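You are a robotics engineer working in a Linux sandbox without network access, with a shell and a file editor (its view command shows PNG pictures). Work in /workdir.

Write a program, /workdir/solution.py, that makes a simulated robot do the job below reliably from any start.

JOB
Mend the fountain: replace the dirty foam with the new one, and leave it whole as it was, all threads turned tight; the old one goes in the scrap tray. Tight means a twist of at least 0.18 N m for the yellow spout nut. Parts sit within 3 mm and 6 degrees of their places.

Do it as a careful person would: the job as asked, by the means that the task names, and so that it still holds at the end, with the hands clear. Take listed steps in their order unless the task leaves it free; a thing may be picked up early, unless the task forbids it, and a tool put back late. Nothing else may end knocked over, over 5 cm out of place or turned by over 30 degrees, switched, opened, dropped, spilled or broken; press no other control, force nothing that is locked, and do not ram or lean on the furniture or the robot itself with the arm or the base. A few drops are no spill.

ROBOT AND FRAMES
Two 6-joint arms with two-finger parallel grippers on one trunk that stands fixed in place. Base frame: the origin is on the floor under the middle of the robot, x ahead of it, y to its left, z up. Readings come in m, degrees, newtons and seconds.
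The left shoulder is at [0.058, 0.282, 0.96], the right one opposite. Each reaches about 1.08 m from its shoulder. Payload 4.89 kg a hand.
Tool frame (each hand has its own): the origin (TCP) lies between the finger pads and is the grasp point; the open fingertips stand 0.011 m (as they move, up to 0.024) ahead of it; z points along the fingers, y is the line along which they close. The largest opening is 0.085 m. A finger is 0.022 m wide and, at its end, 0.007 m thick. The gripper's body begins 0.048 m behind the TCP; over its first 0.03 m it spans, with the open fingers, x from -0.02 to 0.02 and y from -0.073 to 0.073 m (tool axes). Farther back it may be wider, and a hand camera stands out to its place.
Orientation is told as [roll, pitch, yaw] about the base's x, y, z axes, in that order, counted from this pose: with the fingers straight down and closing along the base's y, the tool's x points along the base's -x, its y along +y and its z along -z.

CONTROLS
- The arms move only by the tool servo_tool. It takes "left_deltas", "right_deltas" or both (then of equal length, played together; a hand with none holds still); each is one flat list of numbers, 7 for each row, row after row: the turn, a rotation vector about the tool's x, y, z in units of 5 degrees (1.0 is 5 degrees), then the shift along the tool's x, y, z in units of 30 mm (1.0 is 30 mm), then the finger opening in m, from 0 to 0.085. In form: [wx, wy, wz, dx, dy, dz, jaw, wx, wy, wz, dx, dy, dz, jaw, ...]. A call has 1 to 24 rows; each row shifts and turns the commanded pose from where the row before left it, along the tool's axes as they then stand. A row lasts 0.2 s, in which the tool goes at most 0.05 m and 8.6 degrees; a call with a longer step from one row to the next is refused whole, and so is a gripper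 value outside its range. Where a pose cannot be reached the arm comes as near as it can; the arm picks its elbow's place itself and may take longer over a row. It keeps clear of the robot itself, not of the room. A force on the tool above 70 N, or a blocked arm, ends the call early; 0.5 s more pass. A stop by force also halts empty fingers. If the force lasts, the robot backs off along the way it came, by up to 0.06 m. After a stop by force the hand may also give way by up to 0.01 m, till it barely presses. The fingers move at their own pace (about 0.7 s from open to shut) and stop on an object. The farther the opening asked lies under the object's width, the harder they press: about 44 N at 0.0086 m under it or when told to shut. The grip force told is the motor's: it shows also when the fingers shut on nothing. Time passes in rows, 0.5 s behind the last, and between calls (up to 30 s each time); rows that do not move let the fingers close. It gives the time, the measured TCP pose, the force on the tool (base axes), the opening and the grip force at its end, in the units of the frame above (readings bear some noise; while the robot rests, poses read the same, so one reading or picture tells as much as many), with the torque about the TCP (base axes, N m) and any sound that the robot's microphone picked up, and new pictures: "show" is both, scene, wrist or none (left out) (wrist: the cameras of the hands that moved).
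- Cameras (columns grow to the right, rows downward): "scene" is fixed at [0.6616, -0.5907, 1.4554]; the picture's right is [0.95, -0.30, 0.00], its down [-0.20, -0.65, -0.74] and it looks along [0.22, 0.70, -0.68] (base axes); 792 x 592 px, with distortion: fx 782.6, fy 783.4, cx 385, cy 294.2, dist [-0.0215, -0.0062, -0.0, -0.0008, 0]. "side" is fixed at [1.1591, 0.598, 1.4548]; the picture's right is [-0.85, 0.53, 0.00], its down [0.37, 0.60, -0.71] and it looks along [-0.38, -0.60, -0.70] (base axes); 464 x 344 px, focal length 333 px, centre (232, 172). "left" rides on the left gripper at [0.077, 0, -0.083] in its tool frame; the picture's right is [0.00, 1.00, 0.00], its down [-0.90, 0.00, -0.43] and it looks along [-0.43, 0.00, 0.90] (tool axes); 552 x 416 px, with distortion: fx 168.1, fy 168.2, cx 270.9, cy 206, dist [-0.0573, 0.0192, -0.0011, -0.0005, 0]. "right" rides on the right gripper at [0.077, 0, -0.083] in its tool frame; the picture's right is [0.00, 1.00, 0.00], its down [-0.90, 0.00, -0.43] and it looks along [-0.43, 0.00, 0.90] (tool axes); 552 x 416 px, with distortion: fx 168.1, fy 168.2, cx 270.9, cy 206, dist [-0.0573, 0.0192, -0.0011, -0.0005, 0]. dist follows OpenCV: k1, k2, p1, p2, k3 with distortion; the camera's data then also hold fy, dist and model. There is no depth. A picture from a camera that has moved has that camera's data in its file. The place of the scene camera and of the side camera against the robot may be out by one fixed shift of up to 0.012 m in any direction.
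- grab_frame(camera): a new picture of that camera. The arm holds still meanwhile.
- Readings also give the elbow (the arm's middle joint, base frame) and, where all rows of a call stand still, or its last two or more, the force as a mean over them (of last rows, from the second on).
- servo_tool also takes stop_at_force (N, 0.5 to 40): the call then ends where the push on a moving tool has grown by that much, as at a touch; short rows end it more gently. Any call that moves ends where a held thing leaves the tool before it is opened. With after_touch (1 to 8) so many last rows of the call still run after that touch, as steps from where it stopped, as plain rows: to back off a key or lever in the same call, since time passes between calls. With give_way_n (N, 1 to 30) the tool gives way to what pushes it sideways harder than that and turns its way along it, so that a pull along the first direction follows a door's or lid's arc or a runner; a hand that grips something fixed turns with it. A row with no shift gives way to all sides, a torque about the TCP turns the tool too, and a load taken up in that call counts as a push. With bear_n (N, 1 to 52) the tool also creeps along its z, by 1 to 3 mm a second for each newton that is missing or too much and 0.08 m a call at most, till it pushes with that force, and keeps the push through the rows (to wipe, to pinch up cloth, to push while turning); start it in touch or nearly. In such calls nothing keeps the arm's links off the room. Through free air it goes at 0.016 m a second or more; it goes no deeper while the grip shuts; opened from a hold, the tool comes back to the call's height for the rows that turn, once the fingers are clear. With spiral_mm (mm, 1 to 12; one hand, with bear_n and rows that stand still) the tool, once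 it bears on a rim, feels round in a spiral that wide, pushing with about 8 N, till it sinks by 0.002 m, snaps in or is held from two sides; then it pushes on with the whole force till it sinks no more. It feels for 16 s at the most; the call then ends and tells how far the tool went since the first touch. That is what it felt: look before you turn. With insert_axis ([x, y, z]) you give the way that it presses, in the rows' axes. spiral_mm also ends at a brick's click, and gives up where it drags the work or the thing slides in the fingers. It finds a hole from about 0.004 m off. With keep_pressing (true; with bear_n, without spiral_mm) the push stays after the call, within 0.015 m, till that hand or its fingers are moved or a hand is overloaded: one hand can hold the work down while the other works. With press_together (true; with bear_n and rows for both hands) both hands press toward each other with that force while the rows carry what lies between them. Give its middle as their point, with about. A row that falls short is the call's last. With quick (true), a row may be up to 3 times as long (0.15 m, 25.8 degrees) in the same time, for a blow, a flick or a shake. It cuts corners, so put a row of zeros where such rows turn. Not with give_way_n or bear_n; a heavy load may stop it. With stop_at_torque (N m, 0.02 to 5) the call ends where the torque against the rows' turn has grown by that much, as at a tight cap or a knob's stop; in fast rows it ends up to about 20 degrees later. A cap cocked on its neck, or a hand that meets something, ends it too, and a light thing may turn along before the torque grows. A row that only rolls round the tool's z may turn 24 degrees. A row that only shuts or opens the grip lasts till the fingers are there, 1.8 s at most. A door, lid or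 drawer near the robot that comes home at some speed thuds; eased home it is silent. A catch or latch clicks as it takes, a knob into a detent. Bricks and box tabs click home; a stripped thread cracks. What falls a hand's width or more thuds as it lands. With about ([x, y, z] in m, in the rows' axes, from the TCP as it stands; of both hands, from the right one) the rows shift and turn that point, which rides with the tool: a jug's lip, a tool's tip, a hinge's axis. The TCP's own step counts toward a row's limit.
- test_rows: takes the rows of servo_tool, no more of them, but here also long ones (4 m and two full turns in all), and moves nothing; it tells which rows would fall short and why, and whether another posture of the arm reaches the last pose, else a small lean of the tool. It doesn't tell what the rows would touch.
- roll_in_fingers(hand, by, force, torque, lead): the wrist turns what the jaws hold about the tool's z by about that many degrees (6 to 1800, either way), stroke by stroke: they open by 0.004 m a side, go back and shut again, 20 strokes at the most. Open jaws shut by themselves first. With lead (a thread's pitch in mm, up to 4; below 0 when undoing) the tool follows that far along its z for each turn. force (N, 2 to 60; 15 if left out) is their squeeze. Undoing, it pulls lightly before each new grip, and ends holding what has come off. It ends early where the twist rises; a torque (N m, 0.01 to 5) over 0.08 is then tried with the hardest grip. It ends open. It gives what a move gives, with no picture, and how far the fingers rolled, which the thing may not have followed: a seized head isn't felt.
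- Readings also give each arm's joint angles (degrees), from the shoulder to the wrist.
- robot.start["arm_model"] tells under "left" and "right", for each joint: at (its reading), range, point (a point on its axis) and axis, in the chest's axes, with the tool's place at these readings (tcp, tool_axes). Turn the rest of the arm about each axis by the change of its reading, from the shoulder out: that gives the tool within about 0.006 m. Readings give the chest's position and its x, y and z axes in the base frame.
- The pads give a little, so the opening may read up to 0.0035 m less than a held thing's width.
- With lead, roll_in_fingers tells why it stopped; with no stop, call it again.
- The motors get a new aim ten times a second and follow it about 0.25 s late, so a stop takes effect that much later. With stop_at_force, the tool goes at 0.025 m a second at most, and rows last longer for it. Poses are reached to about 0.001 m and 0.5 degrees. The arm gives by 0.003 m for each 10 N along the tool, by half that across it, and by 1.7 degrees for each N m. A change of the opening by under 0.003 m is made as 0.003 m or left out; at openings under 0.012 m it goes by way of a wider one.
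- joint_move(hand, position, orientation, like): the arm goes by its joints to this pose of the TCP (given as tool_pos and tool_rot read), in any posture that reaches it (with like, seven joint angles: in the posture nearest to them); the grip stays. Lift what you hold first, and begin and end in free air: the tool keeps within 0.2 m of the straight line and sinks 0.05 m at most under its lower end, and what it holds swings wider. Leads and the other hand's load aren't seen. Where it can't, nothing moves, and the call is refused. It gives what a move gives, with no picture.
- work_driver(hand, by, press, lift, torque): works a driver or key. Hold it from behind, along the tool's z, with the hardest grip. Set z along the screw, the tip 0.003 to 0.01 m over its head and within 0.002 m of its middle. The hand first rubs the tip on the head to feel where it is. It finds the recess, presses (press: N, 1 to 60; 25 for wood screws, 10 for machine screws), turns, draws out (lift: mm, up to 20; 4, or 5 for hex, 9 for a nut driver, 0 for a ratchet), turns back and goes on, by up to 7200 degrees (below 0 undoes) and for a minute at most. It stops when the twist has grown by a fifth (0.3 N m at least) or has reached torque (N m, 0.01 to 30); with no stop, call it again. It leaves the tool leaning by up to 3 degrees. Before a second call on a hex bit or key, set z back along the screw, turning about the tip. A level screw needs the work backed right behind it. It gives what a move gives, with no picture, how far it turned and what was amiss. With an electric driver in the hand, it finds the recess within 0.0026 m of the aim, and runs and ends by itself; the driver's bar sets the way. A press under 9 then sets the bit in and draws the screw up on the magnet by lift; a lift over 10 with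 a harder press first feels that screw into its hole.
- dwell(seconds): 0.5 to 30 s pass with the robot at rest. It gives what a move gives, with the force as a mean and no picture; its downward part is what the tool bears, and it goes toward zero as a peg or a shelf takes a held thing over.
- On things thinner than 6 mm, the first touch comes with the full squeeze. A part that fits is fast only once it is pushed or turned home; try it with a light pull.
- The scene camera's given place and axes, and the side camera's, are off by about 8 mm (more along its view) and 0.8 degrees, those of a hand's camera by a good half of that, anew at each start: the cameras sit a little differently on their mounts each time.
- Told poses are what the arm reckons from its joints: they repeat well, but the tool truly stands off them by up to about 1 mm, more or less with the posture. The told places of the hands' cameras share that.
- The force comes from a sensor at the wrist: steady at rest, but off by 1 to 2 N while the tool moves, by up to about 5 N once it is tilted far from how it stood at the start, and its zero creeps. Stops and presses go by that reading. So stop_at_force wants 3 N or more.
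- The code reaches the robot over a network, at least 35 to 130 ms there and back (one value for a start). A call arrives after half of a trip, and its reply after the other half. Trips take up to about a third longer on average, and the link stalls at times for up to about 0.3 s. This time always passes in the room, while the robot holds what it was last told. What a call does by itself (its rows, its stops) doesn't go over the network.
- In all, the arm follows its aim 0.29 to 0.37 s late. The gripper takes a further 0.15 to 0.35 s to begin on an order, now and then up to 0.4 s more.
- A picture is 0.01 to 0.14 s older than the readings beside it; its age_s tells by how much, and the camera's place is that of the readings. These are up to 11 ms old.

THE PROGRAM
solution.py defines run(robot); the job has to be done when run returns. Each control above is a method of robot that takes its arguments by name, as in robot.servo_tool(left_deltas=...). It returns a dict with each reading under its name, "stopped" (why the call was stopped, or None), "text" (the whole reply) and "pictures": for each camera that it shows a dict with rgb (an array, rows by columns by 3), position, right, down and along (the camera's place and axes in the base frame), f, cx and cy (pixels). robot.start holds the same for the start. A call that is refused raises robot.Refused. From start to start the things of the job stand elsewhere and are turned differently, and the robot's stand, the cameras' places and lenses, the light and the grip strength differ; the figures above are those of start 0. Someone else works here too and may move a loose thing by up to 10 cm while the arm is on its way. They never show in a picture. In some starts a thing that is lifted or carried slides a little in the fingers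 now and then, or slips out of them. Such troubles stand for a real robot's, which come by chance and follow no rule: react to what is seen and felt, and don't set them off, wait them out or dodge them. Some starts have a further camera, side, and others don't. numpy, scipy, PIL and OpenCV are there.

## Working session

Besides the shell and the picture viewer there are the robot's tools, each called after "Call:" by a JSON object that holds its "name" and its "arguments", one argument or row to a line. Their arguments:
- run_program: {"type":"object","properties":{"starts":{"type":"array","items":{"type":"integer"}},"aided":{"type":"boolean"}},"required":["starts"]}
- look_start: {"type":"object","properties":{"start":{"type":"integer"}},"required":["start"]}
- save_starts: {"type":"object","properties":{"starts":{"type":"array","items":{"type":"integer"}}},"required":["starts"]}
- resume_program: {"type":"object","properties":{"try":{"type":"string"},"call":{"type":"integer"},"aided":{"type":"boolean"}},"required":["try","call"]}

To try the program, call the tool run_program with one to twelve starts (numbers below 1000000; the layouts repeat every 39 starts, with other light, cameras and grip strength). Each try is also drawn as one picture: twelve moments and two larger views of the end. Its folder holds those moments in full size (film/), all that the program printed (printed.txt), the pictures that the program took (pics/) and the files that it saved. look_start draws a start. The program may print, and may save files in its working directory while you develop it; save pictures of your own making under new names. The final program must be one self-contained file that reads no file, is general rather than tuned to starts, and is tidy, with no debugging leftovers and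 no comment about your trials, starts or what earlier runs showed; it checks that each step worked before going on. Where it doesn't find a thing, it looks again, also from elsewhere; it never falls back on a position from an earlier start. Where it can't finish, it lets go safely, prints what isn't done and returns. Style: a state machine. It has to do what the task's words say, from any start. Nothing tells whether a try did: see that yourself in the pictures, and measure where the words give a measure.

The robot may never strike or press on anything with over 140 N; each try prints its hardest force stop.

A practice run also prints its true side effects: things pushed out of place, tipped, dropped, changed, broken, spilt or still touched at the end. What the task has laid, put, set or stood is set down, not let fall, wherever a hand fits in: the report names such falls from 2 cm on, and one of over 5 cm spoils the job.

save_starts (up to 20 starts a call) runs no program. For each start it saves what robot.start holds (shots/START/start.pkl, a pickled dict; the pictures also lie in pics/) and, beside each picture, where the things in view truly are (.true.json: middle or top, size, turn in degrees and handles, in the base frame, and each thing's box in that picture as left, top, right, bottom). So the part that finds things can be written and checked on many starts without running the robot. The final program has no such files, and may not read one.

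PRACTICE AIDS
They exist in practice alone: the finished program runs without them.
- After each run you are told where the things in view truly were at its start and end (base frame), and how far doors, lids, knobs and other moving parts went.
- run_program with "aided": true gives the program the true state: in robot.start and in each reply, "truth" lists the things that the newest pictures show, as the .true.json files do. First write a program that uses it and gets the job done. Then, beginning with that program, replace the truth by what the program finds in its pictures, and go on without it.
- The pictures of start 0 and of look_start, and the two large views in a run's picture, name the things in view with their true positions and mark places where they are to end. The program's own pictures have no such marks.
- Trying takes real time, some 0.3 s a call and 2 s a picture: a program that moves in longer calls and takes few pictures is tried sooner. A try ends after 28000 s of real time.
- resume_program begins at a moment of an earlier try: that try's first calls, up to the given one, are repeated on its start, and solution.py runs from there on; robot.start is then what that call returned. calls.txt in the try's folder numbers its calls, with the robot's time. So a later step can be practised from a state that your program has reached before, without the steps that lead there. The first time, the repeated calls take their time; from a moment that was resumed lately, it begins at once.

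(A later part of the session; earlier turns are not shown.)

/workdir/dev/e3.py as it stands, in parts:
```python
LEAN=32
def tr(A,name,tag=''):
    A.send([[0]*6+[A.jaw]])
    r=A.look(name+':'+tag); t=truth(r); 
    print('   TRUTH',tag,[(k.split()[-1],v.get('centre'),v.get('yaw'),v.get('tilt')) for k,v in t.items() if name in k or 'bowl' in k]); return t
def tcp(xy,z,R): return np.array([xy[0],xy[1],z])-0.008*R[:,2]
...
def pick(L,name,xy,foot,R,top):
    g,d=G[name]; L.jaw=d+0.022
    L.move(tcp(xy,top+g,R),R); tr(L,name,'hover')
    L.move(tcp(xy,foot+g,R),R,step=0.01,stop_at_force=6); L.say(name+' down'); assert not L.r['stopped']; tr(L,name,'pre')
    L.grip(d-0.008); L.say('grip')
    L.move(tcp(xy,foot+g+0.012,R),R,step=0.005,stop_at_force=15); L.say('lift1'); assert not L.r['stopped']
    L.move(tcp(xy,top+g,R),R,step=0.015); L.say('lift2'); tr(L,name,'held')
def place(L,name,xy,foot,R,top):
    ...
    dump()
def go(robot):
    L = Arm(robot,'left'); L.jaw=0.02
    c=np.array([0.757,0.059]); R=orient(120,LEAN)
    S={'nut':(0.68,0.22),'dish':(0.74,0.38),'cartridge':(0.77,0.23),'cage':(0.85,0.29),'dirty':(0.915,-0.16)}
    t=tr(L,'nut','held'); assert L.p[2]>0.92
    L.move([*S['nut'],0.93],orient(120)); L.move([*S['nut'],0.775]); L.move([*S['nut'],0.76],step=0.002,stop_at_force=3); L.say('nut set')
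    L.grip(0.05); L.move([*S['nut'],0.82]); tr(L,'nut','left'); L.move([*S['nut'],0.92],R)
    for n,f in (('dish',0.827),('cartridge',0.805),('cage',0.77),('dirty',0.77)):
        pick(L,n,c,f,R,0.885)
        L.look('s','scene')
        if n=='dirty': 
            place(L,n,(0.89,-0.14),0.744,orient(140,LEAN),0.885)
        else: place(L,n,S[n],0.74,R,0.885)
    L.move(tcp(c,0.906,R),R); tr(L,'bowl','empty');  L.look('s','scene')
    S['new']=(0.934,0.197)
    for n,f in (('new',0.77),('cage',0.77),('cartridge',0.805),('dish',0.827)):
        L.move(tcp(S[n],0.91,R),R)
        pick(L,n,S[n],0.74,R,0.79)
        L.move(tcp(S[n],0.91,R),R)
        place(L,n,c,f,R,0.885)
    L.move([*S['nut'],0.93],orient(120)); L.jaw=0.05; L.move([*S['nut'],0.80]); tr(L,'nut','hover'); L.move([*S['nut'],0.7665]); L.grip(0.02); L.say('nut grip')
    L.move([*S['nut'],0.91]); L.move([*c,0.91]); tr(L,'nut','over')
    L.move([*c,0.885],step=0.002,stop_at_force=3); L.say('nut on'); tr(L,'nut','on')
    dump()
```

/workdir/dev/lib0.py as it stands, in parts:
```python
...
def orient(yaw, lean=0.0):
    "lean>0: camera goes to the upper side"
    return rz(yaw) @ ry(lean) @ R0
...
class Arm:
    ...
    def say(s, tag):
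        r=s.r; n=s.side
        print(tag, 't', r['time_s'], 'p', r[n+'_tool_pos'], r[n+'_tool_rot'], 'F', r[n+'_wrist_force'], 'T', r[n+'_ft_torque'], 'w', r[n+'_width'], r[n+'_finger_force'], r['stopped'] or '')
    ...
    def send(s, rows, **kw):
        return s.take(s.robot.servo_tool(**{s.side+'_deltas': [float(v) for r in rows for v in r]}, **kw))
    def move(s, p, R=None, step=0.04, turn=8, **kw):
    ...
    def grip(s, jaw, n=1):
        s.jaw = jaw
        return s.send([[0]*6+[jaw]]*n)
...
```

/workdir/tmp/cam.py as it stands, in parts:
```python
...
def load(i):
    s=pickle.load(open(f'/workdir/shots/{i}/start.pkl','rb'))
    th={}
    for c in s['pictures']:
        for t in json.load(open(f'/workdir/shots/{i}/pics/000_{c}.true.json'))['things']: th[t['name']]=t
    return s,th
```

Call:
{"name": "resume_program", "arguments": {
  "try": "runs/004_start0",
  "call": 94,
  "aided": true
}}

```text
start 0: the program ran to its end; ended at 292 s after 107 calls; force stops 0; side effects: none; picture: runs/006_start0/film.png
truly, at the start (base frame, m): dog fountain bowl middle [0.757, 0.059, 0.806], turned -96.0 degrees; new foam middle [0.934, 0.197, 0.754], turned 178.0 degrees; white strainer cage middle [0.757, 0.059, 0.787], turned -96.0 degrees; cream drinking dish middle [0.757, 0.059, 0.842], turned -96.0 degrees; yellow spout nut middle [0.757, 0.059, 0.872], turned -96.0 degrees; dirty foam middle [0.757, 0.059, 0.784], turned -96.0 degrees; scrap tray top [0.915, -0.16, 0.744], turned -90.0 degrees
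truly, at the end (base frame, m): dog fountain bowl middle [0.757, 0.059, 0.806], turned -95.0 degrees; new foam middle [0.756, 0.06, 0.784], turned -177.0 degrees; white strainer cage middle [0.851, 0.29, 0.757], turned -96.0 degrees; black carbon cartridge middle [0.77, 0.23, 0.751], turned -95.0 degrees; cream drinking dish middle [0.74, 0.38, 0.755], turned -95.0 degrees; yellow spout nut middle [0.68, 0.219, 0.755], turned 156.0 degrees; dirty foam middle [0.889, -0.131, 0.758], turned -77.0 degrees; scrap tray top [0.91, -0.153, 0.744], turned -91.0 degrees; scrap tray middle [0.91, -0.153, 0.75], turned -91.0 degrees; leaflet middle [1.161, 0.204, 0.873], turned -85.0 degrees
he tool got
   TRUTH left [('bowl', [0.757, 0.059, 0.806], -95.0, 0), ('cage', [0.851, 0.29, 0.757], -96.0, 0)]
   TRUTH hover [('bowl', [0.757, 0.059, 0.806], -95.0, 0), ('foam', [0.757, 0.059, 0.784], -95.0, 0)]
dirty down t 248.4 p [0.755, 0.0624, 0.7973] [-0.3, 32.2, 119.5] F [1.2, -0.2, 0.0] T [0.04, 0.17, 0.0] w 0.0667 0.1 
   TRUTH pre [('bowl', [0.757, 0.059, 0.806], -95.0, 0), ('foam', [0.757, 0.059, 0.784], -95.0, 0)]
grip t 251.8 p [0.7547, 0.0619, 0.7972] [-0.2, 32.1, 119.5] F [1.2, -0.2, -0.4] T [-0.01, 0.18, 0.0] w 0.0394 0.1 stopped in row 1 (left hand): the held thing left the tool; the commanded pose is now the measured one
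lift1 t 253.1 p [0.7551, 0.063, 0.8096] [-0.2, 32.1, 120.1] F [1.4, -0.3, -1.1] T [-0.02, 0.17, -0.04] w 0.0363 1.7 
lift2 t 255.3 p [0.7551, 0.0627, 0.9131] [0.1, 31.9, 119.8] F [1.0, -0.1, -1.2] T [-0.05, 0.11, -0.04] w 0.0363 1.8 
   TRUTH held [('bowl', [0.757, 0.059, 0.806], -95.0, 0), ('foam', [0.757, 0.059, 0.898], -96.0, 0)]
dirty set, expected [ 0.8868 -0.1373  0.7718] t 262.7 p [0.8879, -0.1358, 0.772] [-0.2, 32.2, 139.9] F [1.3, -1.1, 2.4] T [0.0, 0.22, -0.03] w 0.0363 2.2 
   TRUTH left [('bowl', [0.757, 0.059, 0.806], -95.0, 0), ('foam', [0.889, -0.131, 0.758], -77.0, 0)]
   TRUTH empty [('bowl', [0.757, 0.059, 0.806], -95.0, 0)]
   TRUTH hover [('bowl', [0.757, 0.059, 0.806], -95.0, 0), ('foam', [0.934, 0.197, 0.754], 178.0, 0)]
new down t 278.4 p [0.9317, 0.2002, 0.7684] [0.2, 32.1, 120.1] F [1.0, -0.3, -0.2] T [0.02, 0.15, -0.01] w 0.0663 0.0 
   TRUTH pre [('bowl', [0.757, 0.059, 0.806], -95.0, 0), ('foam', [0.934, 0.197, 0.754], 178.0, 0)]
grip t 281.1 p [0.9317, 0.2002, 0.7686] [0.2, 32.1, 120.1] F [1.1, -0.7, 0.0] T [0.07, 0.17, 0.01] w 0.0367 2.3 
lift1 t 282.4 p [0.9321, 0.2012, 0.779] [-0.3, 31.8, 119.9] F [1.5, -0.2, -1.1] T [-0.03, 0.17, -0.04] w 0.0367 2.1 
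lift2 t 283.8 p [0.9319, 0.2007, 0.818] [0.1, 32.2, 120.1] F [1.1, -0.4, -1.1] T [-0.02, 0.13, 0.0] w 0.0367 1.6 
   TRUTH held [('bowl', [0.757, 0.059, 0.806], -95.0, 0), ('foam', [0.934, 0.197, 0.803], 178.0, 0)]
   TRUTH over [('bowl', [0.757, 0.059, 0.806], -95.0, 0), ('foam', [0.757, 0.059, 0.898], 178.0, 0)]
new set, expected [0.7549 0.0627 0.7978] t 292.3 p [0.7555, 0.0626, 0.865] [-0.2, 31.9, 120.0] F [1.6, -0.3, -0.7] T [0.02, 0.21, -0.05] w 0.0378 2.0 stopped in row 12 (left hand): the force on the tool changed by as much as was asked; the commanded pose now lies on the row's line, as far along as the tool got
EXC AssertionError()
```

```bash
cd /workdir; cut -c1-200 runs/006_start0/printed.txt | sed -e 's/stopped in row.*/STOP/'
```

```text
   TRUTH held [('bowl', [0.757, 0.059, 0.806], -95.0, 0), ('nut', [0.757, 0.059, 0.921], 145.0, 0)]
nut set t 158.2 p [0.6798, 0.2199, 0.7634] [-0.1, 0.2, 120.2] F [0.9, 0.2, 0.8] T [-0.03, 0.11, 0.01] w 0.0296 35.4 STOP
   TRUTH left [('bowl', [0.757, 0.059, 0.806], -95.0, 0), ('nut', [0.68, 0.219, 0.755], 156.0, 0)]
   TRUTH hover [('bowl', [0.757, 0.059, 0.806], -95.0, 0), ('dish', [0.757, 0.059, 0.842], -95.0, 0)]
dish down t 169.8 p [0.7546, 0.0629, 0.8635] [0.1, 32.0, 119.9] F [1.1, -0.4, -0.3] T [0.03, 0.17, 0.0] w 0.0503 0.1 
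   TRUTH pre [('bowl', [0.757, 0.059, 0.806], -95.0, 0), ('dish', [0.757, 0.059, 0.842], -95.0, 0)]
grip t 172.5 p [0.7546, 0.0629, 0.8638] [0.1, 32.0, 120.0] F [1.0, -0.6, 0.0] T [0.02, 0.11, 0.03] w 0.0304 36.3 
lift1 t 173.8 p [0.7549, 0.0628, 0.8755] [0.0, 32.0, 119.9] F [1.3, -0.5, -3.1] T [-0.01, 0.14, -0.03] w 0.0304 36.7 
lift2 t 175.4 p [0.7551, 0.0624, 0.9224] [0.1, 32.0, 119.9] F [1.1, -0.4, -3.3] T [-0.04, 0.12, -0.01] w 0.0304 36.5 
   TRUTH held [('bowl', [0.757, 0.059, 0.806], -95.0, 0), ('dish', [0.757, 0.059, 0.9], -95.0, 0)]
dish set, expected [0.7379 0.3837 0.7768] t 183.1 p [0.7381, 0.3835, 0.7771] [0.1, 32.1, 120.2] F [1.1, -0.2, 0.0] T [-0.05, 0.14, -0.05] w 0.0304 36.3 STOP
   TRUTH left [('bowl', [0.757, 0.059, 0.806], -95.0, 0), ('dish', [0.74, 0.38, 0.755], -95.0, 0)]
   TRUTH hover [('bowl', [0.757, 0.059, 0.806], -95.0, 0), ('cartridge', [0.757, 0.059, 0.816], -95.0, 0)]
cartridge down t 195.6 p [0.7545, 0.0633, 0.8327] [0.0, 32.0, 120.1] F [1.1, -0.3, -0.4] T [0.02, 0.16, -0.01] w 0.0729 0.2 
   TRUTH pre [('bowl', [0.757, 0.059, 0.806], -95.0, 0), ('cartridge', [0.757, 0.059, 0.816], -95.0, 0)]
grip t 198.7 p [0.7544, 0.0634, 0.8327] [0.0, 32.0, 120.1] F [1.0, 0.0, -0.5] T [-0.02, 0.15, -0.01] w 0.0495 25.9 
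lift1 t 200.1 p [0.7555, 0.0632, 0.8445] [0.0, 31.9, 120.1] F [1.0, 0.0, -1.4] T [-0.04, 0.15, -0.04] w 0.0495 25.5 
lift2 t 201.8 p [0.7546, 0.0628, 0.9133] [0.0, 32.0, 119.6] F [1.4, 0.1, -1.9] T [-0.13, 0.15, -0.05] w 0.0495 25.6 
   TRUTH held [('bowl', [0.757, 0.059, 0.806], -95.0, 0), ('cartridge', [0.757, 0.058, 0.896], -96.0, 0)]
cartridge set, expected [0.7679 0.2337 0.7678] t 208.7 p [0.7679, 0.2342, 0.768] [-0.1, 32.0, 120.0] F [1.6, -0.4, -0.1] T [0.03, 0.21, -0.02] w 0.0495 26.1 STOP
   TRUTH left [('bowl', [0.757, 0.059, 0.806], -95.0, 0), ('cartridge', [0.77, 0.23, 0.751], -95.0, 0)]
   TRUTH hover [('bowl', [0.757, 0.059, 0.806], -95.0, 0), ('cage', [0.757, 0.059, 0.787], -95.0, 0)]
cage down t 221.8 p [0.7539, 0.0632, 0.8041] [0.4, 31.6, 120.2] F [1.5, -0.5, -0.4] T [0.02, 0.23, -0.01] w 0.0776 0.0 
   TRUTH pre [('bowl', [0.757, 0.059, 0.806], -95.0, 0), ('cage', [0.757, 0.059, 0.787], -95.0, 0)]
grip t 224.3 p [0.7539, 0.0633, 0.8043] [0.3, 31.6, 120.2] F [1.5, -0.1, -0.2] T [-0.01, 0.22, -0.01] w 0.053 26.1 
lift1 t 225.7 p [0.7551, 0.0632, 0.8157] [0.4, 32.3, 119.8] F [1.6, -0.4, -1.1] T [-0.01, 0.21, -0.03] w 0.053 26.3 
lift2 t 227.8 p [0.7549, 0.0623, 0.9186] [0.0, 31.9, 120.1] F [1.1, -0.2, -1.0] T [-0.05, 0.15, -0.03] w 0.053 26.0 
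   TRUTH held [('bowl', [0.757, 0.059, 0.806], -95.0, 0), ('cage', [0.758, 0.058, 0.902], -96.0, 1)]
cage set, expected [0.8479 0.2937 0.7738] t 234.8 p [0.8481, 0.2942, 0.7745] [0.0, 31.9, 120.1] F [1.5, -0.3, 0.6] T [0.03, 0.24, -0.02] w 0.053 26.8 STOP
   TRUTH left [('bowl', [0.757, 0.059, 0.806], -95.0, 0), ('cage', [0.851, 0.29, 0.757], -96.0, 0)]
   TRUTH hover [('bowl', [0.757, 0.059, 0.806], -95.0, 0), ('foam', [0.757, 0.059, 0.784], -95.0, 0)]
dirty down t 248.4 p [0.755, 0.0624, 0.7973] [-0.3, 32.2, 119.5] F [1.2, -0.2, 0.0] T [0.04, 0.17, 0.0] w 0.0667 0.1 
   TRUTH pre [('bowl', [0.757, 0.059, 0.806], -95.0, 0), ('foam', [0.757, 0.059, 0.784], -95.0, 0)]
grip t 251.8 p [0.7547, 0.0619, 0.7972] [-0.2, 32.1, 119.5] F [1.2, -0.2, -0.4] T [-0.01, 0.18, 0.0] w 0.0394 0.1 STOP
lift1 t 253.1 p [0.7551, 0.063, 0.8096] [-0.2, 32.1, 120.1] F [1.4, -0.3, -1.1] T [-0.02, 0.17, -0.04] w 0.0363 1.7 
lift2 t 255.3 p [0.7551, 0.0627, 0.9131] [0.1, 31.9, 119.8] F [1.0, -0.1, -1.2] T [-0.05, 0.11, -0.04] w 0.0363 1.8 
   TRUTH held [('bowl', [0.757, 0.059, 0.806], -95.0, 0), ('foam', [0.757, 0.059, 0.898], -96.0, 0)]
dirty set, expected [ 0.8868 -0.1373  0.7718] t 262.7 p [0.8879, -0.1358, 0.772] [-0.2, 32.2, 139.9] F [1.3, -1.1, 2.4] T [0.0, 0.22, -0.03] w 0.0363 2.2 
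   TRUTH left [('bowl', [0.757, 0.059, 0.806], -95.0, 0), ('foam', [0.889, -0.131, 0.758], -77.0, 0)]
   TRUTH empty [('bowl', [0.757, 0.059, 0.806], -95.0, 0)]
   TRUTH hover [('bowl', [0.757, 0.059, 0.806], -95.0, 0), ('foam', [0.934, 0.197, 0.754], 178.0, 0)]
new down t 278.4 p [0.9317, 0.2002, 0.7684] [0.2, 32.1, 120.1] F [1.0, -0.3, -0.2] T [0.02, 0.15, -0.01] w 0.0663 0.0 
   TRUTH pre [('bowl', [0.757, 0.059, 0.806], -95.0, 0), ('foam', [0.934, 0.197, 0.754], 178.0, 0)]
grip t 281.1 p [0.9317, 0.2002, 0.7686] [0.2, 32.1, 120.1] F [1.1, -0.7, 0.0] T [0.07, 0.17, 0.01] w 0.0367 2.3 
lift1 t 282.4 p [0.9321, 0.2012, 0.779] [-0.3, 31.8, 119.9] F [1.5, -0.2, -1.1] T [-0.03, 0.17, -0.04] w 0.0367 2.1 
lift2 t 283.8 p [0.9319, 0.2007, 0.818] [0.1, 32.2, 120.1] F [1.1, -0.4, -1.1] T [-0.02, 0.13, 0.0] w 0.0367 1.6 
   TRUTH held [('bowl', [0.757, 0.059, 0.806], -95.0, 0), ('foam', [0.934, 0.197, 0.803], 178.0, 0)]
   TRUTH over [('bowl', [0.757, 0.059, 0.806], -95.0, 0), ('foam', [0.757, 0.059, 0.898], 178.0, 0)]
new set, expected [0.7549 0.0627 0.7978] t 292.3 p [0.7555, 0.0626, 0.865] [-0.2, 31.9, 120.0] F [1.6, -0.3, -0.7] T [0.02, 0.21, -0.05] w 0.0378 2.0 STOP
EXC AssertionError()
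```

```bash
cd /workdir; cat > tmp/sheet.py <<'E'
import sys,pickle,cv2,numpy as np
def sheet(items,out,crop=(100,400,120,420),s=1.3,n=4):
    o=[]
    for e in items:
        im=e['pic']['rgb'][:,:,::-1]
        if crop: im=im[crop[0]:crop[1],crop[2]:crop[3]]
        im=cv2.resize(im,None,fx=s,fy=s,interpolation=cv2.INTER_CUBIC); cv2.putText(im,e['tag'],(4,16),0,0.55,(0,0,255),2); o.append(im)
    while len(o)%n: o.append(o[0]*0)
    cv2.imwrite(out,np.vstack([np.hstack(o[i:i+n]) for i in range(0,len(o),n)]))
E
python3 - <<'E'
import sys; sys.path[:0]=['tmp']
from sheet import *
L=pickle.load(open('runs/006_start0/log.pkl','rb'))
W=[e for e in L if e['cam']=='left']
print([e['tag'] for e in W])
sheet([e for e in W if e['tag'].split(':')[1] in('pre','held','over','empty') or e['tag'] in ('dirty:left','new:hover','dish:hover','cage:left')],'tmp/a.png',crop=(150,380,155,385),s=1.7,n=4)
E
ls runs/006_start0/film
```

```text
['nut:held', 'nut:left', 'dish:hover', 'dish:pre', 'dish:held', 'dish:left', 'cartridge:hover', 'cartridge:pre', 'cartridge:held', 'cartridge:left', 'cage:hover', 'cage:pre', 'cage:held', 'cage:left', 'dirty:hover', 'dirty:pre', 'dirty:held', 'dirty:left', 'bowl:empty', 'new:hover', 'new:pre', 'new:held', 'new:over']
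00_131s.png
01_146s.png
02_154s.png
03_172s.png
04_187s.png
05_203s.png
06_215s.png
07_229s.png
08_255s.png
09_271s.png
10_271s.png
11_292s.png
```

View /workdir/tmp/a.png

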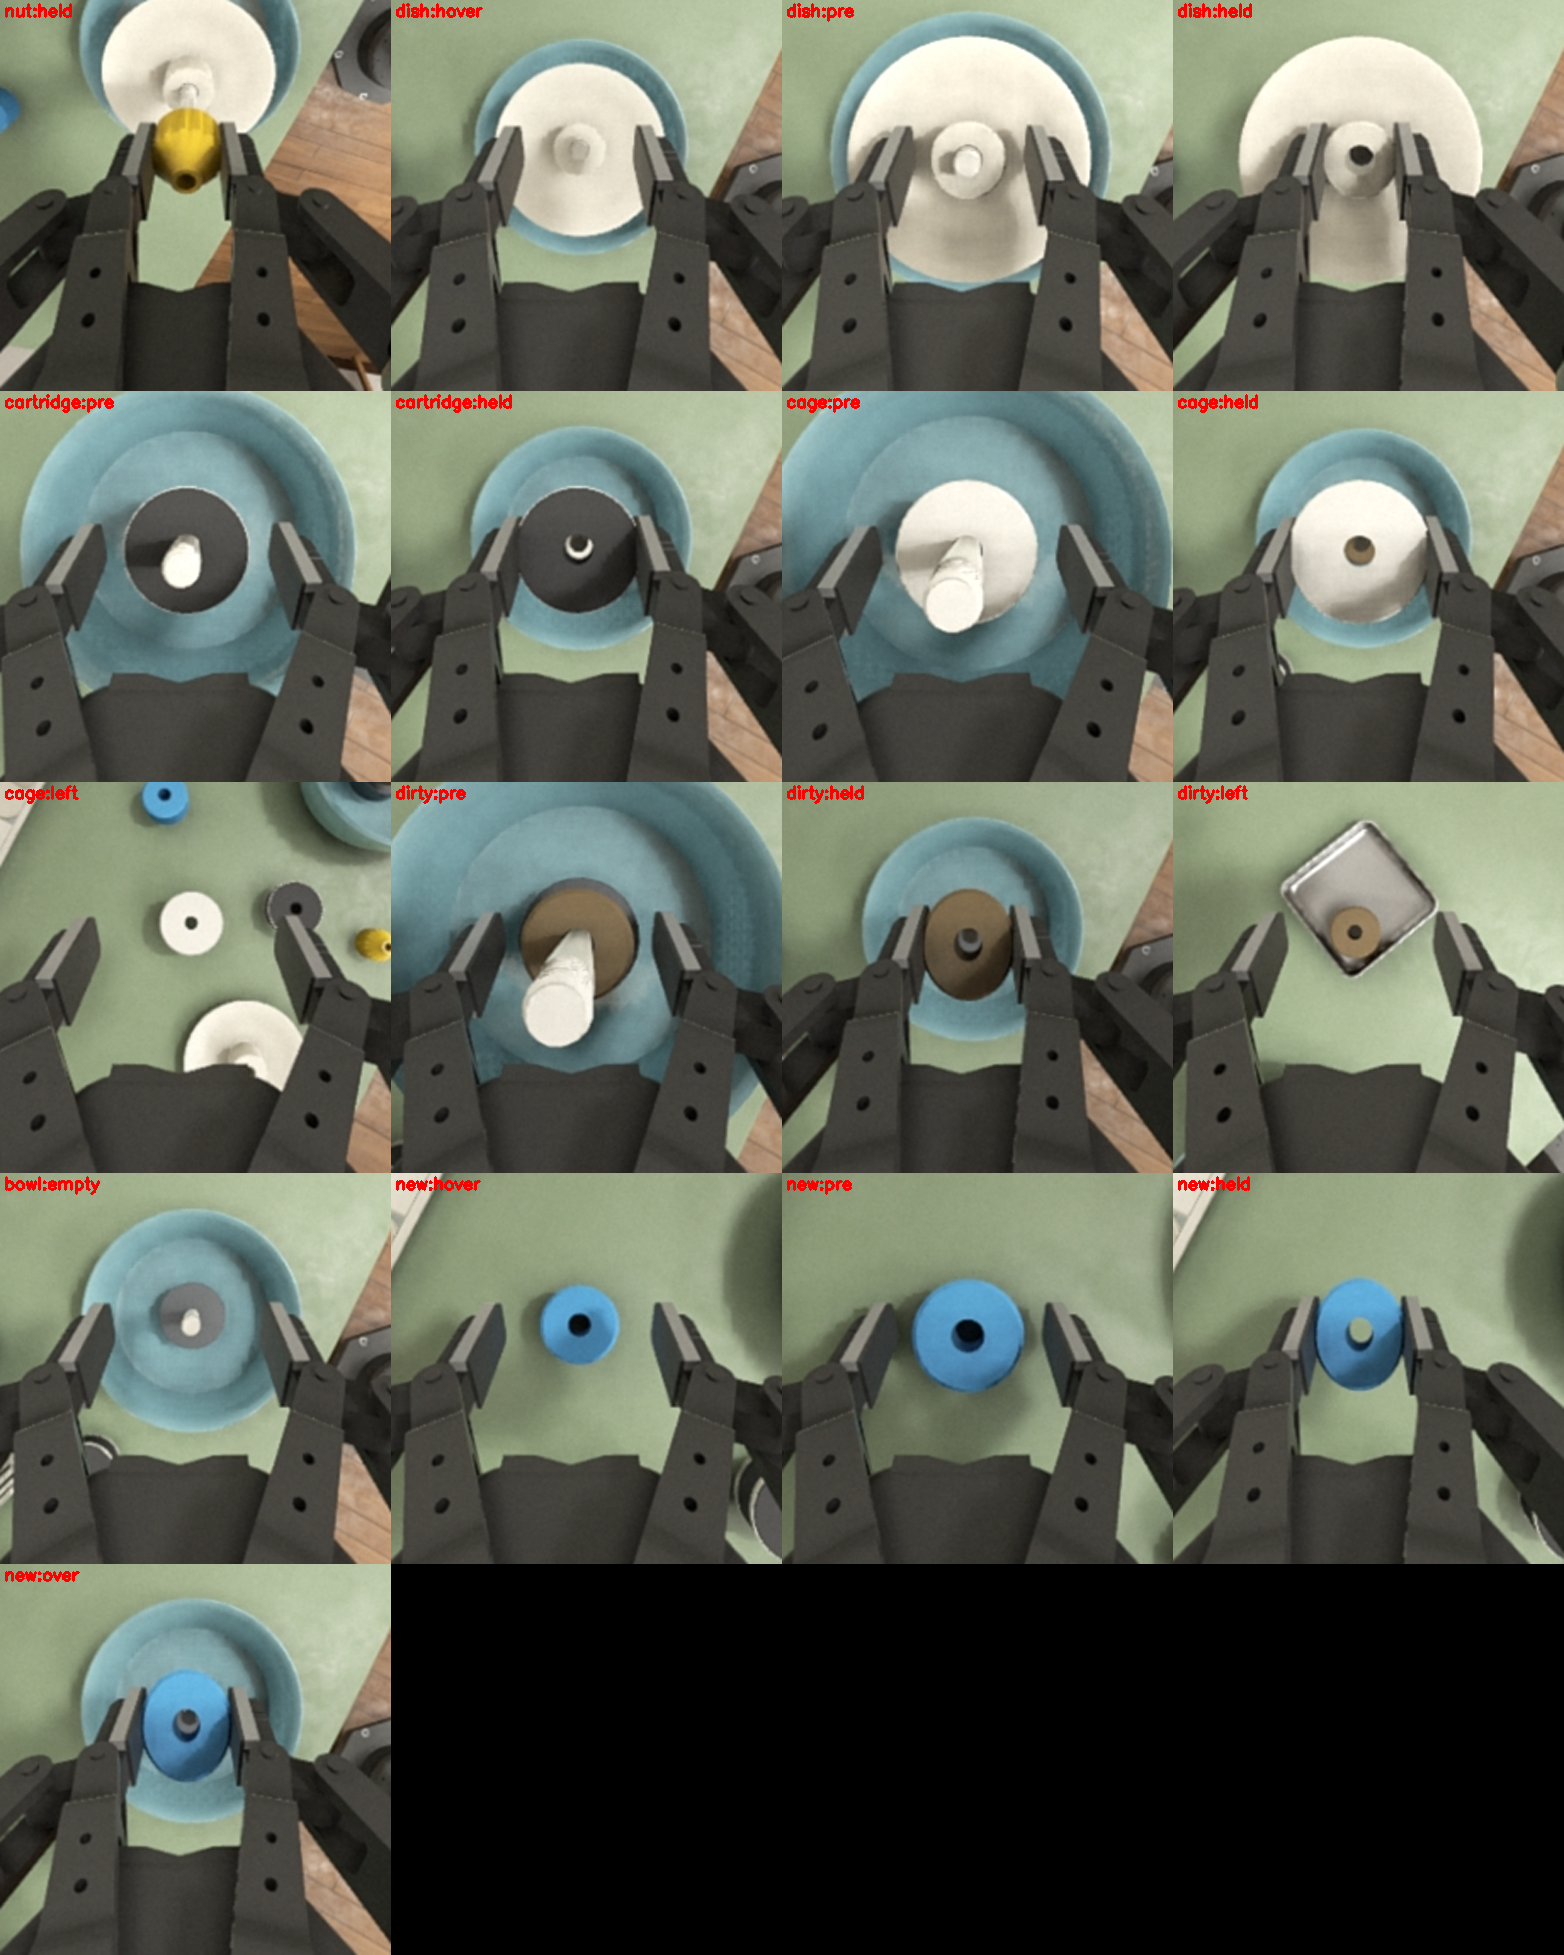

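View /workdir/runs/006_start0/film.png

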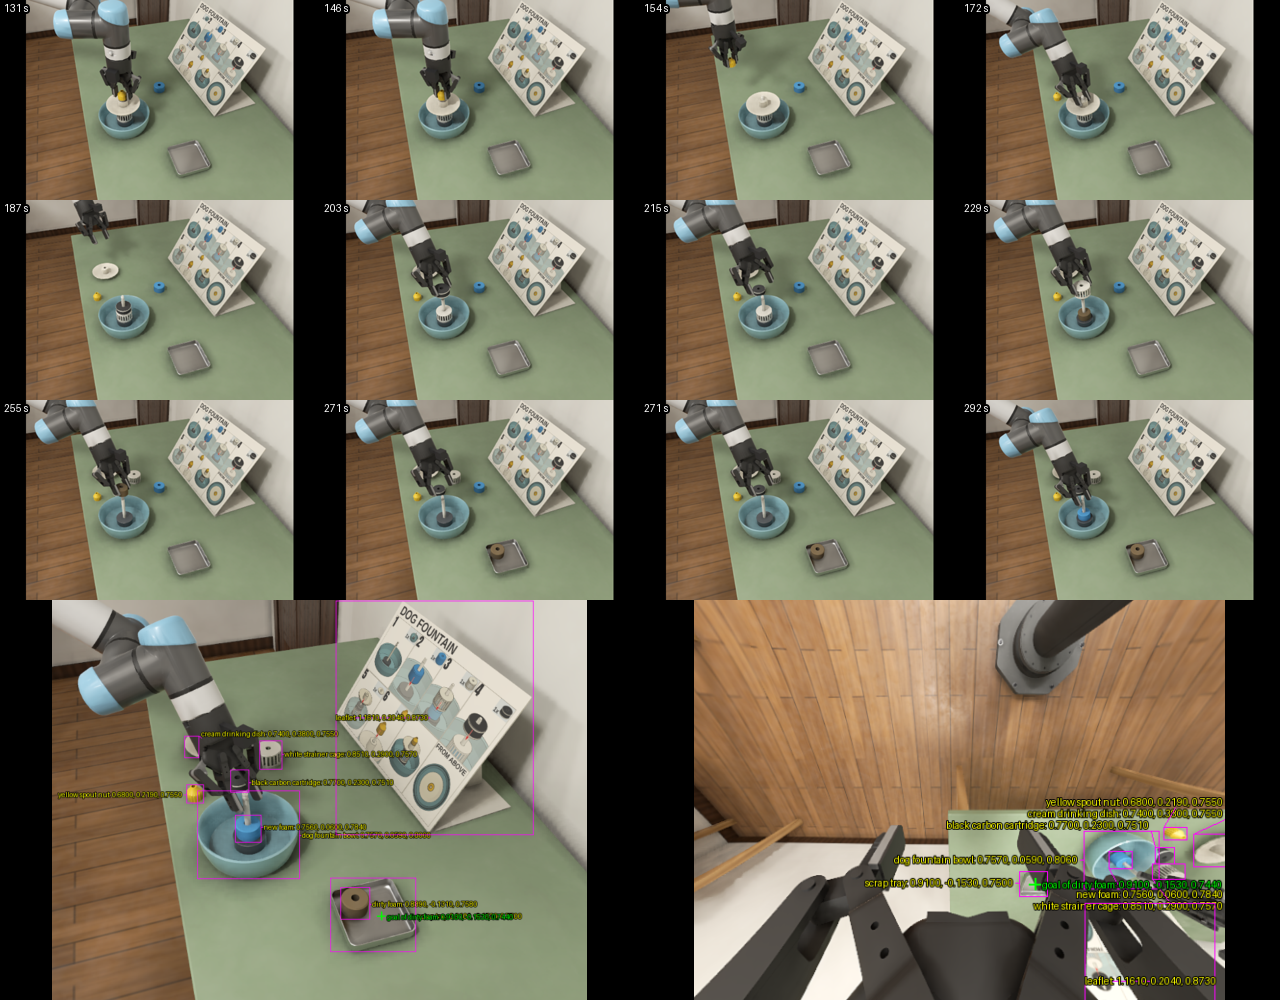

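```bash
cd /workdir; tail -5 runs/006_start0/calls.txt; python3 - <<'E'
s=open('dev/e3.py').read()
s=s[:s.index('def go(robot):')]
s+='''
def go(robot):
    L = Arm(robot,'left'); L.jaw=0.036
    c=np.array([0.757,0.059]); R=orient(120,LEAN); g=0.021
    for w in (0.036,0.040):
        print('WIDTH',w)
        for z in (0.876,0.870,0.864,0.857,0.85,0.84,0.82,0.80,0.775):
            L.move(tcp(c,z+g,R),R,step=0.003,stop_at_force=8); L.send([[0]*6+[L.jaw]]*2); print(z,L.r['left_mean force'],L.width,L.r['left_finger_force']); t=tr(L,'new',str(z))
            if 'new foam' in t and t['new foam']['centre'][2]<0.79: break
        L.grip(0.06); L.move(tcp(c,0.77+g,R),R,step=0.01); L.send([[0]*6+[L.jaw]]*2); print('empty',L.r['left_mean force'])
        if w==0.036:
            L.grip(0.040); L.say('grip'); L.move(tcp(c,0.885+g,R),R,step=0.01); L.send([[0]*6+[L.jaw]]*2); print('held',L.r['left_mean force']); tr(L,'new','up')
    L.move(tcp(c,0.91,R),R)
    S={'nut':(0.68,0.219),'dish':(0.74,0.38),'cartridge':(0.77,0.23),'cage':(0.851,0.29)}
    for n,f in (('cage',0.77),('cartridge',0.805),('dish',0.827)):
        L.move(tcp(S[n],0.91,R),R)
        pick(L,n,S[n],0.74,R,0.79)
        L.move(tcp(S[n],0.91,R),R)
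        place(L,n,c,f,R,0.885)
    L.move([*S['nut'],0.93],orient(120)); L.jaw=0.05; L.move([*S['nut'],0.80]); tr(L,'nut','hover'); L.move([*S['nut'],0.7665]); L.grip(0.02); L.say('nut grip')
    L.move([*S['nut'],0.91]); L.move([*c,0.91]); tr(L,'nut','over')
    L.move([*c,0.885],step=0.002,stop_at_force=3); L.say('nut on'); tr(L,'nut','on')
'''
open('dev/e4.py','w').write(s)
E
cat dev/lib0.py dev/e4.py > solution.py
```

```text
197 286.3 s servo_tool
198 288.2 s servo_tool
199 289.2 s servo_tool
200 289.3 s grab_frame
201 292.3 s servo_tool
```

Call:
{"name": "resume_program", "arguments": {
  "try": "runs/006_start0",
  "call": 200,
  "aided": true
}}

```text
start 0: the program ran to its end; ended at 400 s after 101 calls; force stops 0; side effects: fountain cage is still touched; picture: runs/007_start0/film.png
truly, at the start (base frame, m): dog fountain bowl middle [0.757, 0.059, 0.806], turned -96.0 degrees; new foam middle [0.934, 0.197, 0.754], turned 178.0 degrees; white strainer cage middle [0.757, 0.059, 0.787], turned -96.0 degrees; cream drinking dish middle [0.757, 0.059, 0.842], turned -96.0 degrees; yellow spout nut middle [0.757, 0.059, 0.872], turned -96.0 degrees; dirty foam middle [0.757, 0.059, 0.784], turned -96.0 degrees; scrap tray top [0.915, -0.16, 0.744], turned -90.0 degrees
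truly, at the end (base frame, m): dog fountain bowl middle [0.757, 0.059, 0.806], turned -95.0 degrees; new foam middle [0.757, 0.059, 0.784], turned -178.0 degrees; white strainer cage middle [0.757, 0.059, 0.841], turned -96.0 degrees; black carbon cartridge middle [0.771, 0.23, 0.751], turned -95.0 degrees; cream drinking dish middle [0.74, 0.379, 0.755], turned -95.0 degrees; yellow spout nut middle [0.68, 0.219, 0.755], turned 156.0 degrees; dirty foam middle [0.888, -0.132, 0.758], turned -78.0 degrees; scrap tray top [0.911, -0.153, 0.744], turned -92.0 degrees; scrap tray middle [0.911, -0.153, 0.75], turned -92.0 degrees; leaflet middle [1.161, 0.204, 0.873], turned -85.0 degrees
], -179.0, 0)]
WIDTH 0.04
0.876 [1.18, -0.48, 0.0] 0.0402 1.2
   TRUTH 0.876 [('bowl', [0.757, 0.059, 0.806], -95.0, 0), ('foam', [0.757, 0.059, 0.89], -179.0, 1)]
0.87 [1.16, -0.33, 0.12] 0.0402 1.2
   TRUTH 0.87 [('bowl', [0.757, 0.059, 0.806], -95.0, 0), ('foam', [0.758, 0.059, 0.884], -179.0, 0)]
0.864 [1.36, -0.26, -0.13] 0.0406 1.2
   TRUTH 0.864 [('bowl', [0.757, 0.059, 0.806], -95.0, 0), ('foam', [0.757, 0.059, 0.878], -179.0, 0)]
0.857 [1.17, -0.62, -0.21] 0.0402 1.2
   TRUTH 0.857 [('bowl', [0.757, 0.059, 0.806], -95.0, 0), ('foam', [0.758, 0.058, 0.871], -179.0, 1)]
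0.85 [1.39, -0.44, -0.42] 0.0402 1.1
   TRUTH 0.85 [('bowl', [0.757, 0.059, 0.806], -95.0, 0), ('foam', [0.757, 0.058, 0.864], -179.0, 4)]
0.84 [1.23, -0.1, -0.08] 0.0402 1.6
   TRUTH 0.84 [('bowl', [0.757, 0.059, 0.806], -95.0, 0), ('foam', [0.757, 0.058, 0.855], -179.0, 4)]
0.82 [1.16, -0.51, -0.29] 0.0402 1.0
   TRUTH 0.82 [('bowl', [0.757, 0.059, 0.806], -95.0, 0), ('foam', [0.757, 0.059, 0.834], -179.0, 2)]
0.8 [1.37, -0.6, -0.08] 0.0402 1.4
   TRUTH 0.8 [('bowl', [0.757, 0.059, 0.806], -95.0, 0), ('foam', [0.757, 0.059, 0.814], -179.0, 2)]
0.775 [1.19, -0.58, 0.05] 0.0402 1.1
   TRUTH 0.775 [('bowl', [0.757, 0.059, 0.806], -95.0, 0), ('foam', [0.757, 0.059, 0.79], -179.0, 2)]
empty [1.27, -0.53, -0.34]
   TRUTH hover [('bowl', [0.757, 0.059, 0.806], -95.0, 0), ('cage', [0.851, 0.29, 0.757], -95.0, 0)]
cage down t 384.0 p [0.8491, 0.2932, 0.774] [-0.1, 32.0, 119.8] F [1.1, -0.6, -0.3] T [0.06, 0.16, 0.0] w 0.0772 0.1 
   TRUTH pre [('bowl', [0.757, 0.059, 0.806], -95.0, 0), ('cage', [0.851, 0.29, 0.757], -95.0, 0)]
grip t 387.3 p [0.8491, 0.2932, 0.774] [-0.1, 32.0, 119.8] F [1.0, -0.8, -0.2] T [0.08, 0.16, 0.03] w 0.0534 25.8 
lift1 t 388.7 p [0.849, 0.2931, 0.7853] [0.3, 31.7, 120.5] F [1.2, -0.6, -1.1] T [0.02, 0.15, -0.01] w 0.0534 25.7 
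lift2 t 390.0 p [0.8487, 0.2949, 0.8241] [-0.1, 32.0, 119.9] F [1.0, -0.8, -0.7] T [0.06, 0.14, 0.02] w 0.0534 25.8 
   TRUTH held [('bowl', [0.757, 0.059, 0.806], -95.0, 0), ('cage', [0.85, 0.292, 0.807], -95.0, 0)]
   TRUTH over [('bowl', [0.757, 0.059, 0.806], -95.0, 0), ('cage', [0.756, 0.06, 0.892], -96.0, 4)]
cage set, expected [0.7549 0.0627 0.8038] t 399.7 p [0.7557, 0.0619, 0.8665] [0.0, 31.6, 120.0] F [1.3, -0.7, -1.1] T [0.04, 0.16, 0.0] w 0.053 22.6 stopped in row 13 (left hand): the force on the tool changed by as much as was asked; the commanded pose now lies on the row's line, as far along as the tool got
EXC AssertionError()
```

```bash
cd /workdir; cut -c1-170 runs/007_start0/printed.txt | sed -e 's/stopped in row.*/STOP/' -e "s/('bowl', \[0.757, 0.059, 0.806\], -95.0, 0)//" | head -48
```

```text
WIDTH 0.036
0.876 [1.44, -0.16, -0.08] 0.0367 1.8
   TRUTH 0.876 [, ('foam', [0.757, 0.058, 0.889], 179.0, 0)]
0.87 [1.21, -0.53, -0.14] 0.0367 1.8
   TRUTH 0.87 [, ('foam', [0.757, 0.059, 0.883], 179.0, 1)]
0.864 [1.96, -0.33, -0.32] 0.0367 2.0
   TRUTH 0.864 [, ('foam', [0.757, 0.059, 0.877], 179.0, 0)]
0.857 [1.06, -0.36, -0.31] 0.0367 2.2
   TRUTH 0.857 [, ('foam', [0.758, 0.059, 0.87], 179.0, 0)]
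0.85 [1.0, -0.25, -0.1] 0.0367 1.8
   TRUTH 0.85 [, ('foam', [0.757, 0.059, 0.863], 179.0, 1)]
0.84 [1.34, -0.13, -0.27] 0.0367 2.2
   TRUTH 0.84 [, ('foam', [0.757, 0.059, 0.853], 179.0, 0)]
0.82 [1.17, -0.19, -0.08] 0.0367 1.6
   TRUTH 0.82 [, ('foam', [0.757, 0.059, 0.833], 179.0, 0)]
0.8 [1.42, -0.49, -0.08] 0.0367 2.3
   TRUTH 0.8 [, ('foam', [0.757, 0.059, 0.813], 179.0, 0)]
0.775 [1.48, -0.77, -0.08] 0.0367 1.7
   TRUTH 0.775 [, ('foam', [0.757, 0.059, 0.788], 179.0, 1)]
empty [1.52, -0.23, 0.06]
grip t 330.1 p [0.7549, 0.063, 0.7979] [0.0, 31.7, 120.0] F [1.6, -0.1, 0.6] T [0.04, 0.24, -0.01] w 0.0402 1.4 STOP
held [1.59, -0.54, -0.9]
   TRUTH up [, ('foam', [0.758, 0.058, 0.899], -179.0, 0)]
WIDTH 0.04
0.876 [1.18, -0.48, 0.0] 0.0402 1.2
   TRUTH 0.876 [, ('foam', [0.757, 0.059, 0.89], -179.0, 1)]
0.87 [1.16, -0.33, 0.12] 0.0402 1.2
   TRUTH 0.87 [, ('foam', [0.758, 0.059, 0.884], -179.0, 0)]
0.864 [1.36, -0.26, -0.13] 0.0406 1.2
   TRUTH 0.864 [, ('foam', [0.757, 0.059, 0.878], -179.0, 0)]
0.857 [1.17, -0.62, -0.21] 0.0402 1.2
   TRUTH 0.857 [, ('foam', [0.758, 0.058, 0.871], -179.0, 1)]
0.85 [1.39, -0.44, -0.42] 0.0402 1.1
   TRUTH 0.85 [, ('foam', [0.757, 0.058, 0.864], -179.0, 4)]
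0.84 [1.23, -0.1, -0.08] 0.0402 1.6
   TRUTH 0.84 [, ('foam', [0.757, 0.058, 0.855], -179.0, 4)]
0.82 [1.16, -0.51, -0.29] 0.0402 1.0
   TRUTH 0.82 [, ('foam', [0.757, 0.059, 0.834], -179.0, 2)]
0.8 [1.37, -0.6, -0.08] 0.0402 1.4
   TRUTH 0.8 [, ('foam', [0.757, 0.059, 0.814], -179.0, 2)]
0.775 [1.19, -0.58, 0.05] 0.0402 1.1
   TRUTH 0.775 [, ('foam', [0.757, 0.059, 0.79], -179.0, 2)]
empty [1.27, -0.53, -0.34]
   TRUTH hover [, ('cage', [0.851, 0.29, 0.757], -95.0, 0)]
cage down t 384.0 p [0.8491, 0.2932, 0.774] [-0.1, 32.0, 119.8] F [1.1, -0.6, -0.3] T [0.06, 0.16, 0.0] w 0.0772 0.1 
   TRUTH pre [, ('cage', [0.851, 0.29, 0.757], -95.0, 0)]
grip t 387.3 p [0.8491, 0.2932, 0.774] [-0.1, 32.0, 119.8] F [1.0, -0.8, -0.2] T [0.08, 0.16, 0.03] w 0.0534 25.8 
lift1 t 388.7 p [0.849, 0.2931, 0.7853] [0.3, 31.7, 120.5] F [1.2, -0.6, -1.1] T [0.02, 0.15, -0.01] w 0.0534 25.7 
```

```bash
cd /workdir; python3 - <<'E'
import sys; sys.path[:0]=['tmp','dev']
from sheet import *
from lib0 import *
L=pickle.load(open('runs/007_start0/log.pkl','rb'))
R=orient(120,32); t=np.array([0.757,0.059,0])-0.008*R[:,2]
for e in L[:20]:
    print(e['tag'], ((e['p']-t)*1000).round(1), np.degrees(Rot.from_matrix(e['R']@R.T).as_rotvec()).round(2), e['pic']['age_s'])
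L6=pickle.load(open('runs/006_start0/log.pkl','rb'))
S=[e for e in L6 if e['cam']=='scene']
a=cv2.resize(S[-1]['pic']['rgb'][250:400,220:360,::-1],None,fx=5,fy=5,interpolation=cv2.INTER_CUBIC)
b=cv2.resize(S[2]['pic']['rgb'][220:370,220:360,::-1],None,fx=5,fy=5,interpolation=cv2.INTER_CUBIC)
cv2.imwrite('tmp/b.png',np.hstack([a,b]))
sheet([L[1],L[3],L[5],L[8],L[-4],L[-3],L[-2],L[-1]],'tmp/a.png',crop=(180,310,200,330),s=3,n=4)
E
```

```text
new:0.876 [-2.000e-01 -5.000e-01  8.971e+02] [ 0.17 -0.1   0.01] 0.024
new:0.87 [4.00e-01 5.00e-01 8.91e+02] [-0.17  0.49 -0.02] 0.033
new:0.864 [-8.000e-01 -2.000e-01  8.848e+02] [ 0.08 -0.34  0.01] 0.021
new:0.857 [ 0.000e+00 -4.000e-01  8.783e+02] [ 0.08 -0.34  0.01] 0.013
new:0.85 [1.000e-01 2.000e-01 8.712e+02] [-0.17  0.29 -0.01] 0.041
new:0.84 [1.00e-01 4.00e-01 8.61e+02] [-0.17  0.29 -0.01] 0.02
new:0.82 [-1.00e-01  1.00e-01  8.41e+02] [ 0.13 -0.22 -0.04] 0.035
new:0.8 [  0.    0.  821.1] [ 0.17 -0.29  0.01] 0.014
new:0.775 [3.000e-01 2.000e-01 7.956e+02] [-0.21  0.37 -0.06] 0.03
new:up [ 3.000e-01 -8.000e-01  9.062e+02] [ 0.26  0.15 -0.  ] 0.013
new:0.876 [-3.000e-01  2.000e-01  8.968e+02] [-0.39 -0.13 -0.05] 0.032
new:0.87 [7.000e-01 1.000e-01 8.911e+02] [ 0.26  0.15 -0.  ] 0.02
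new:0.864 [-3.000e-01  4.000e-01  8.852e+02] [ 0.26  0.15 -0.  ] 0.039
new:0.857 [ 2.00e-01 -6.00e-01  8.78e+02] [-0.3  -0.08 -0.05] 0.044
new:0.85 [-2.000e-01 -1.000e-01  8.705e+02] [-0.3  -0.08 -0.05] 0.023
new:0.84 [-1.000e-01  0.000e+00  8.618e+02] [ 0.13 -0.22 -0.04] 0.032
new:0.82 [-1.000e-01 -2.000e-01  8.406e+02] [ 0.13 -0.22 -0.04] 0.044
new:0.8 [0.000e+00 1.000e-01 8.206e+02] [ 0.3   0.27 -0.05] 0.036
new:0.775 [ 0.000e+00 -1.000e-01  7.965e+02] [-0.13  0.42 -0.06] 0.029
cage:hover [ 93.8 231.3 816.8] [ 0.04 -0.07 -0.15] 0.015
```

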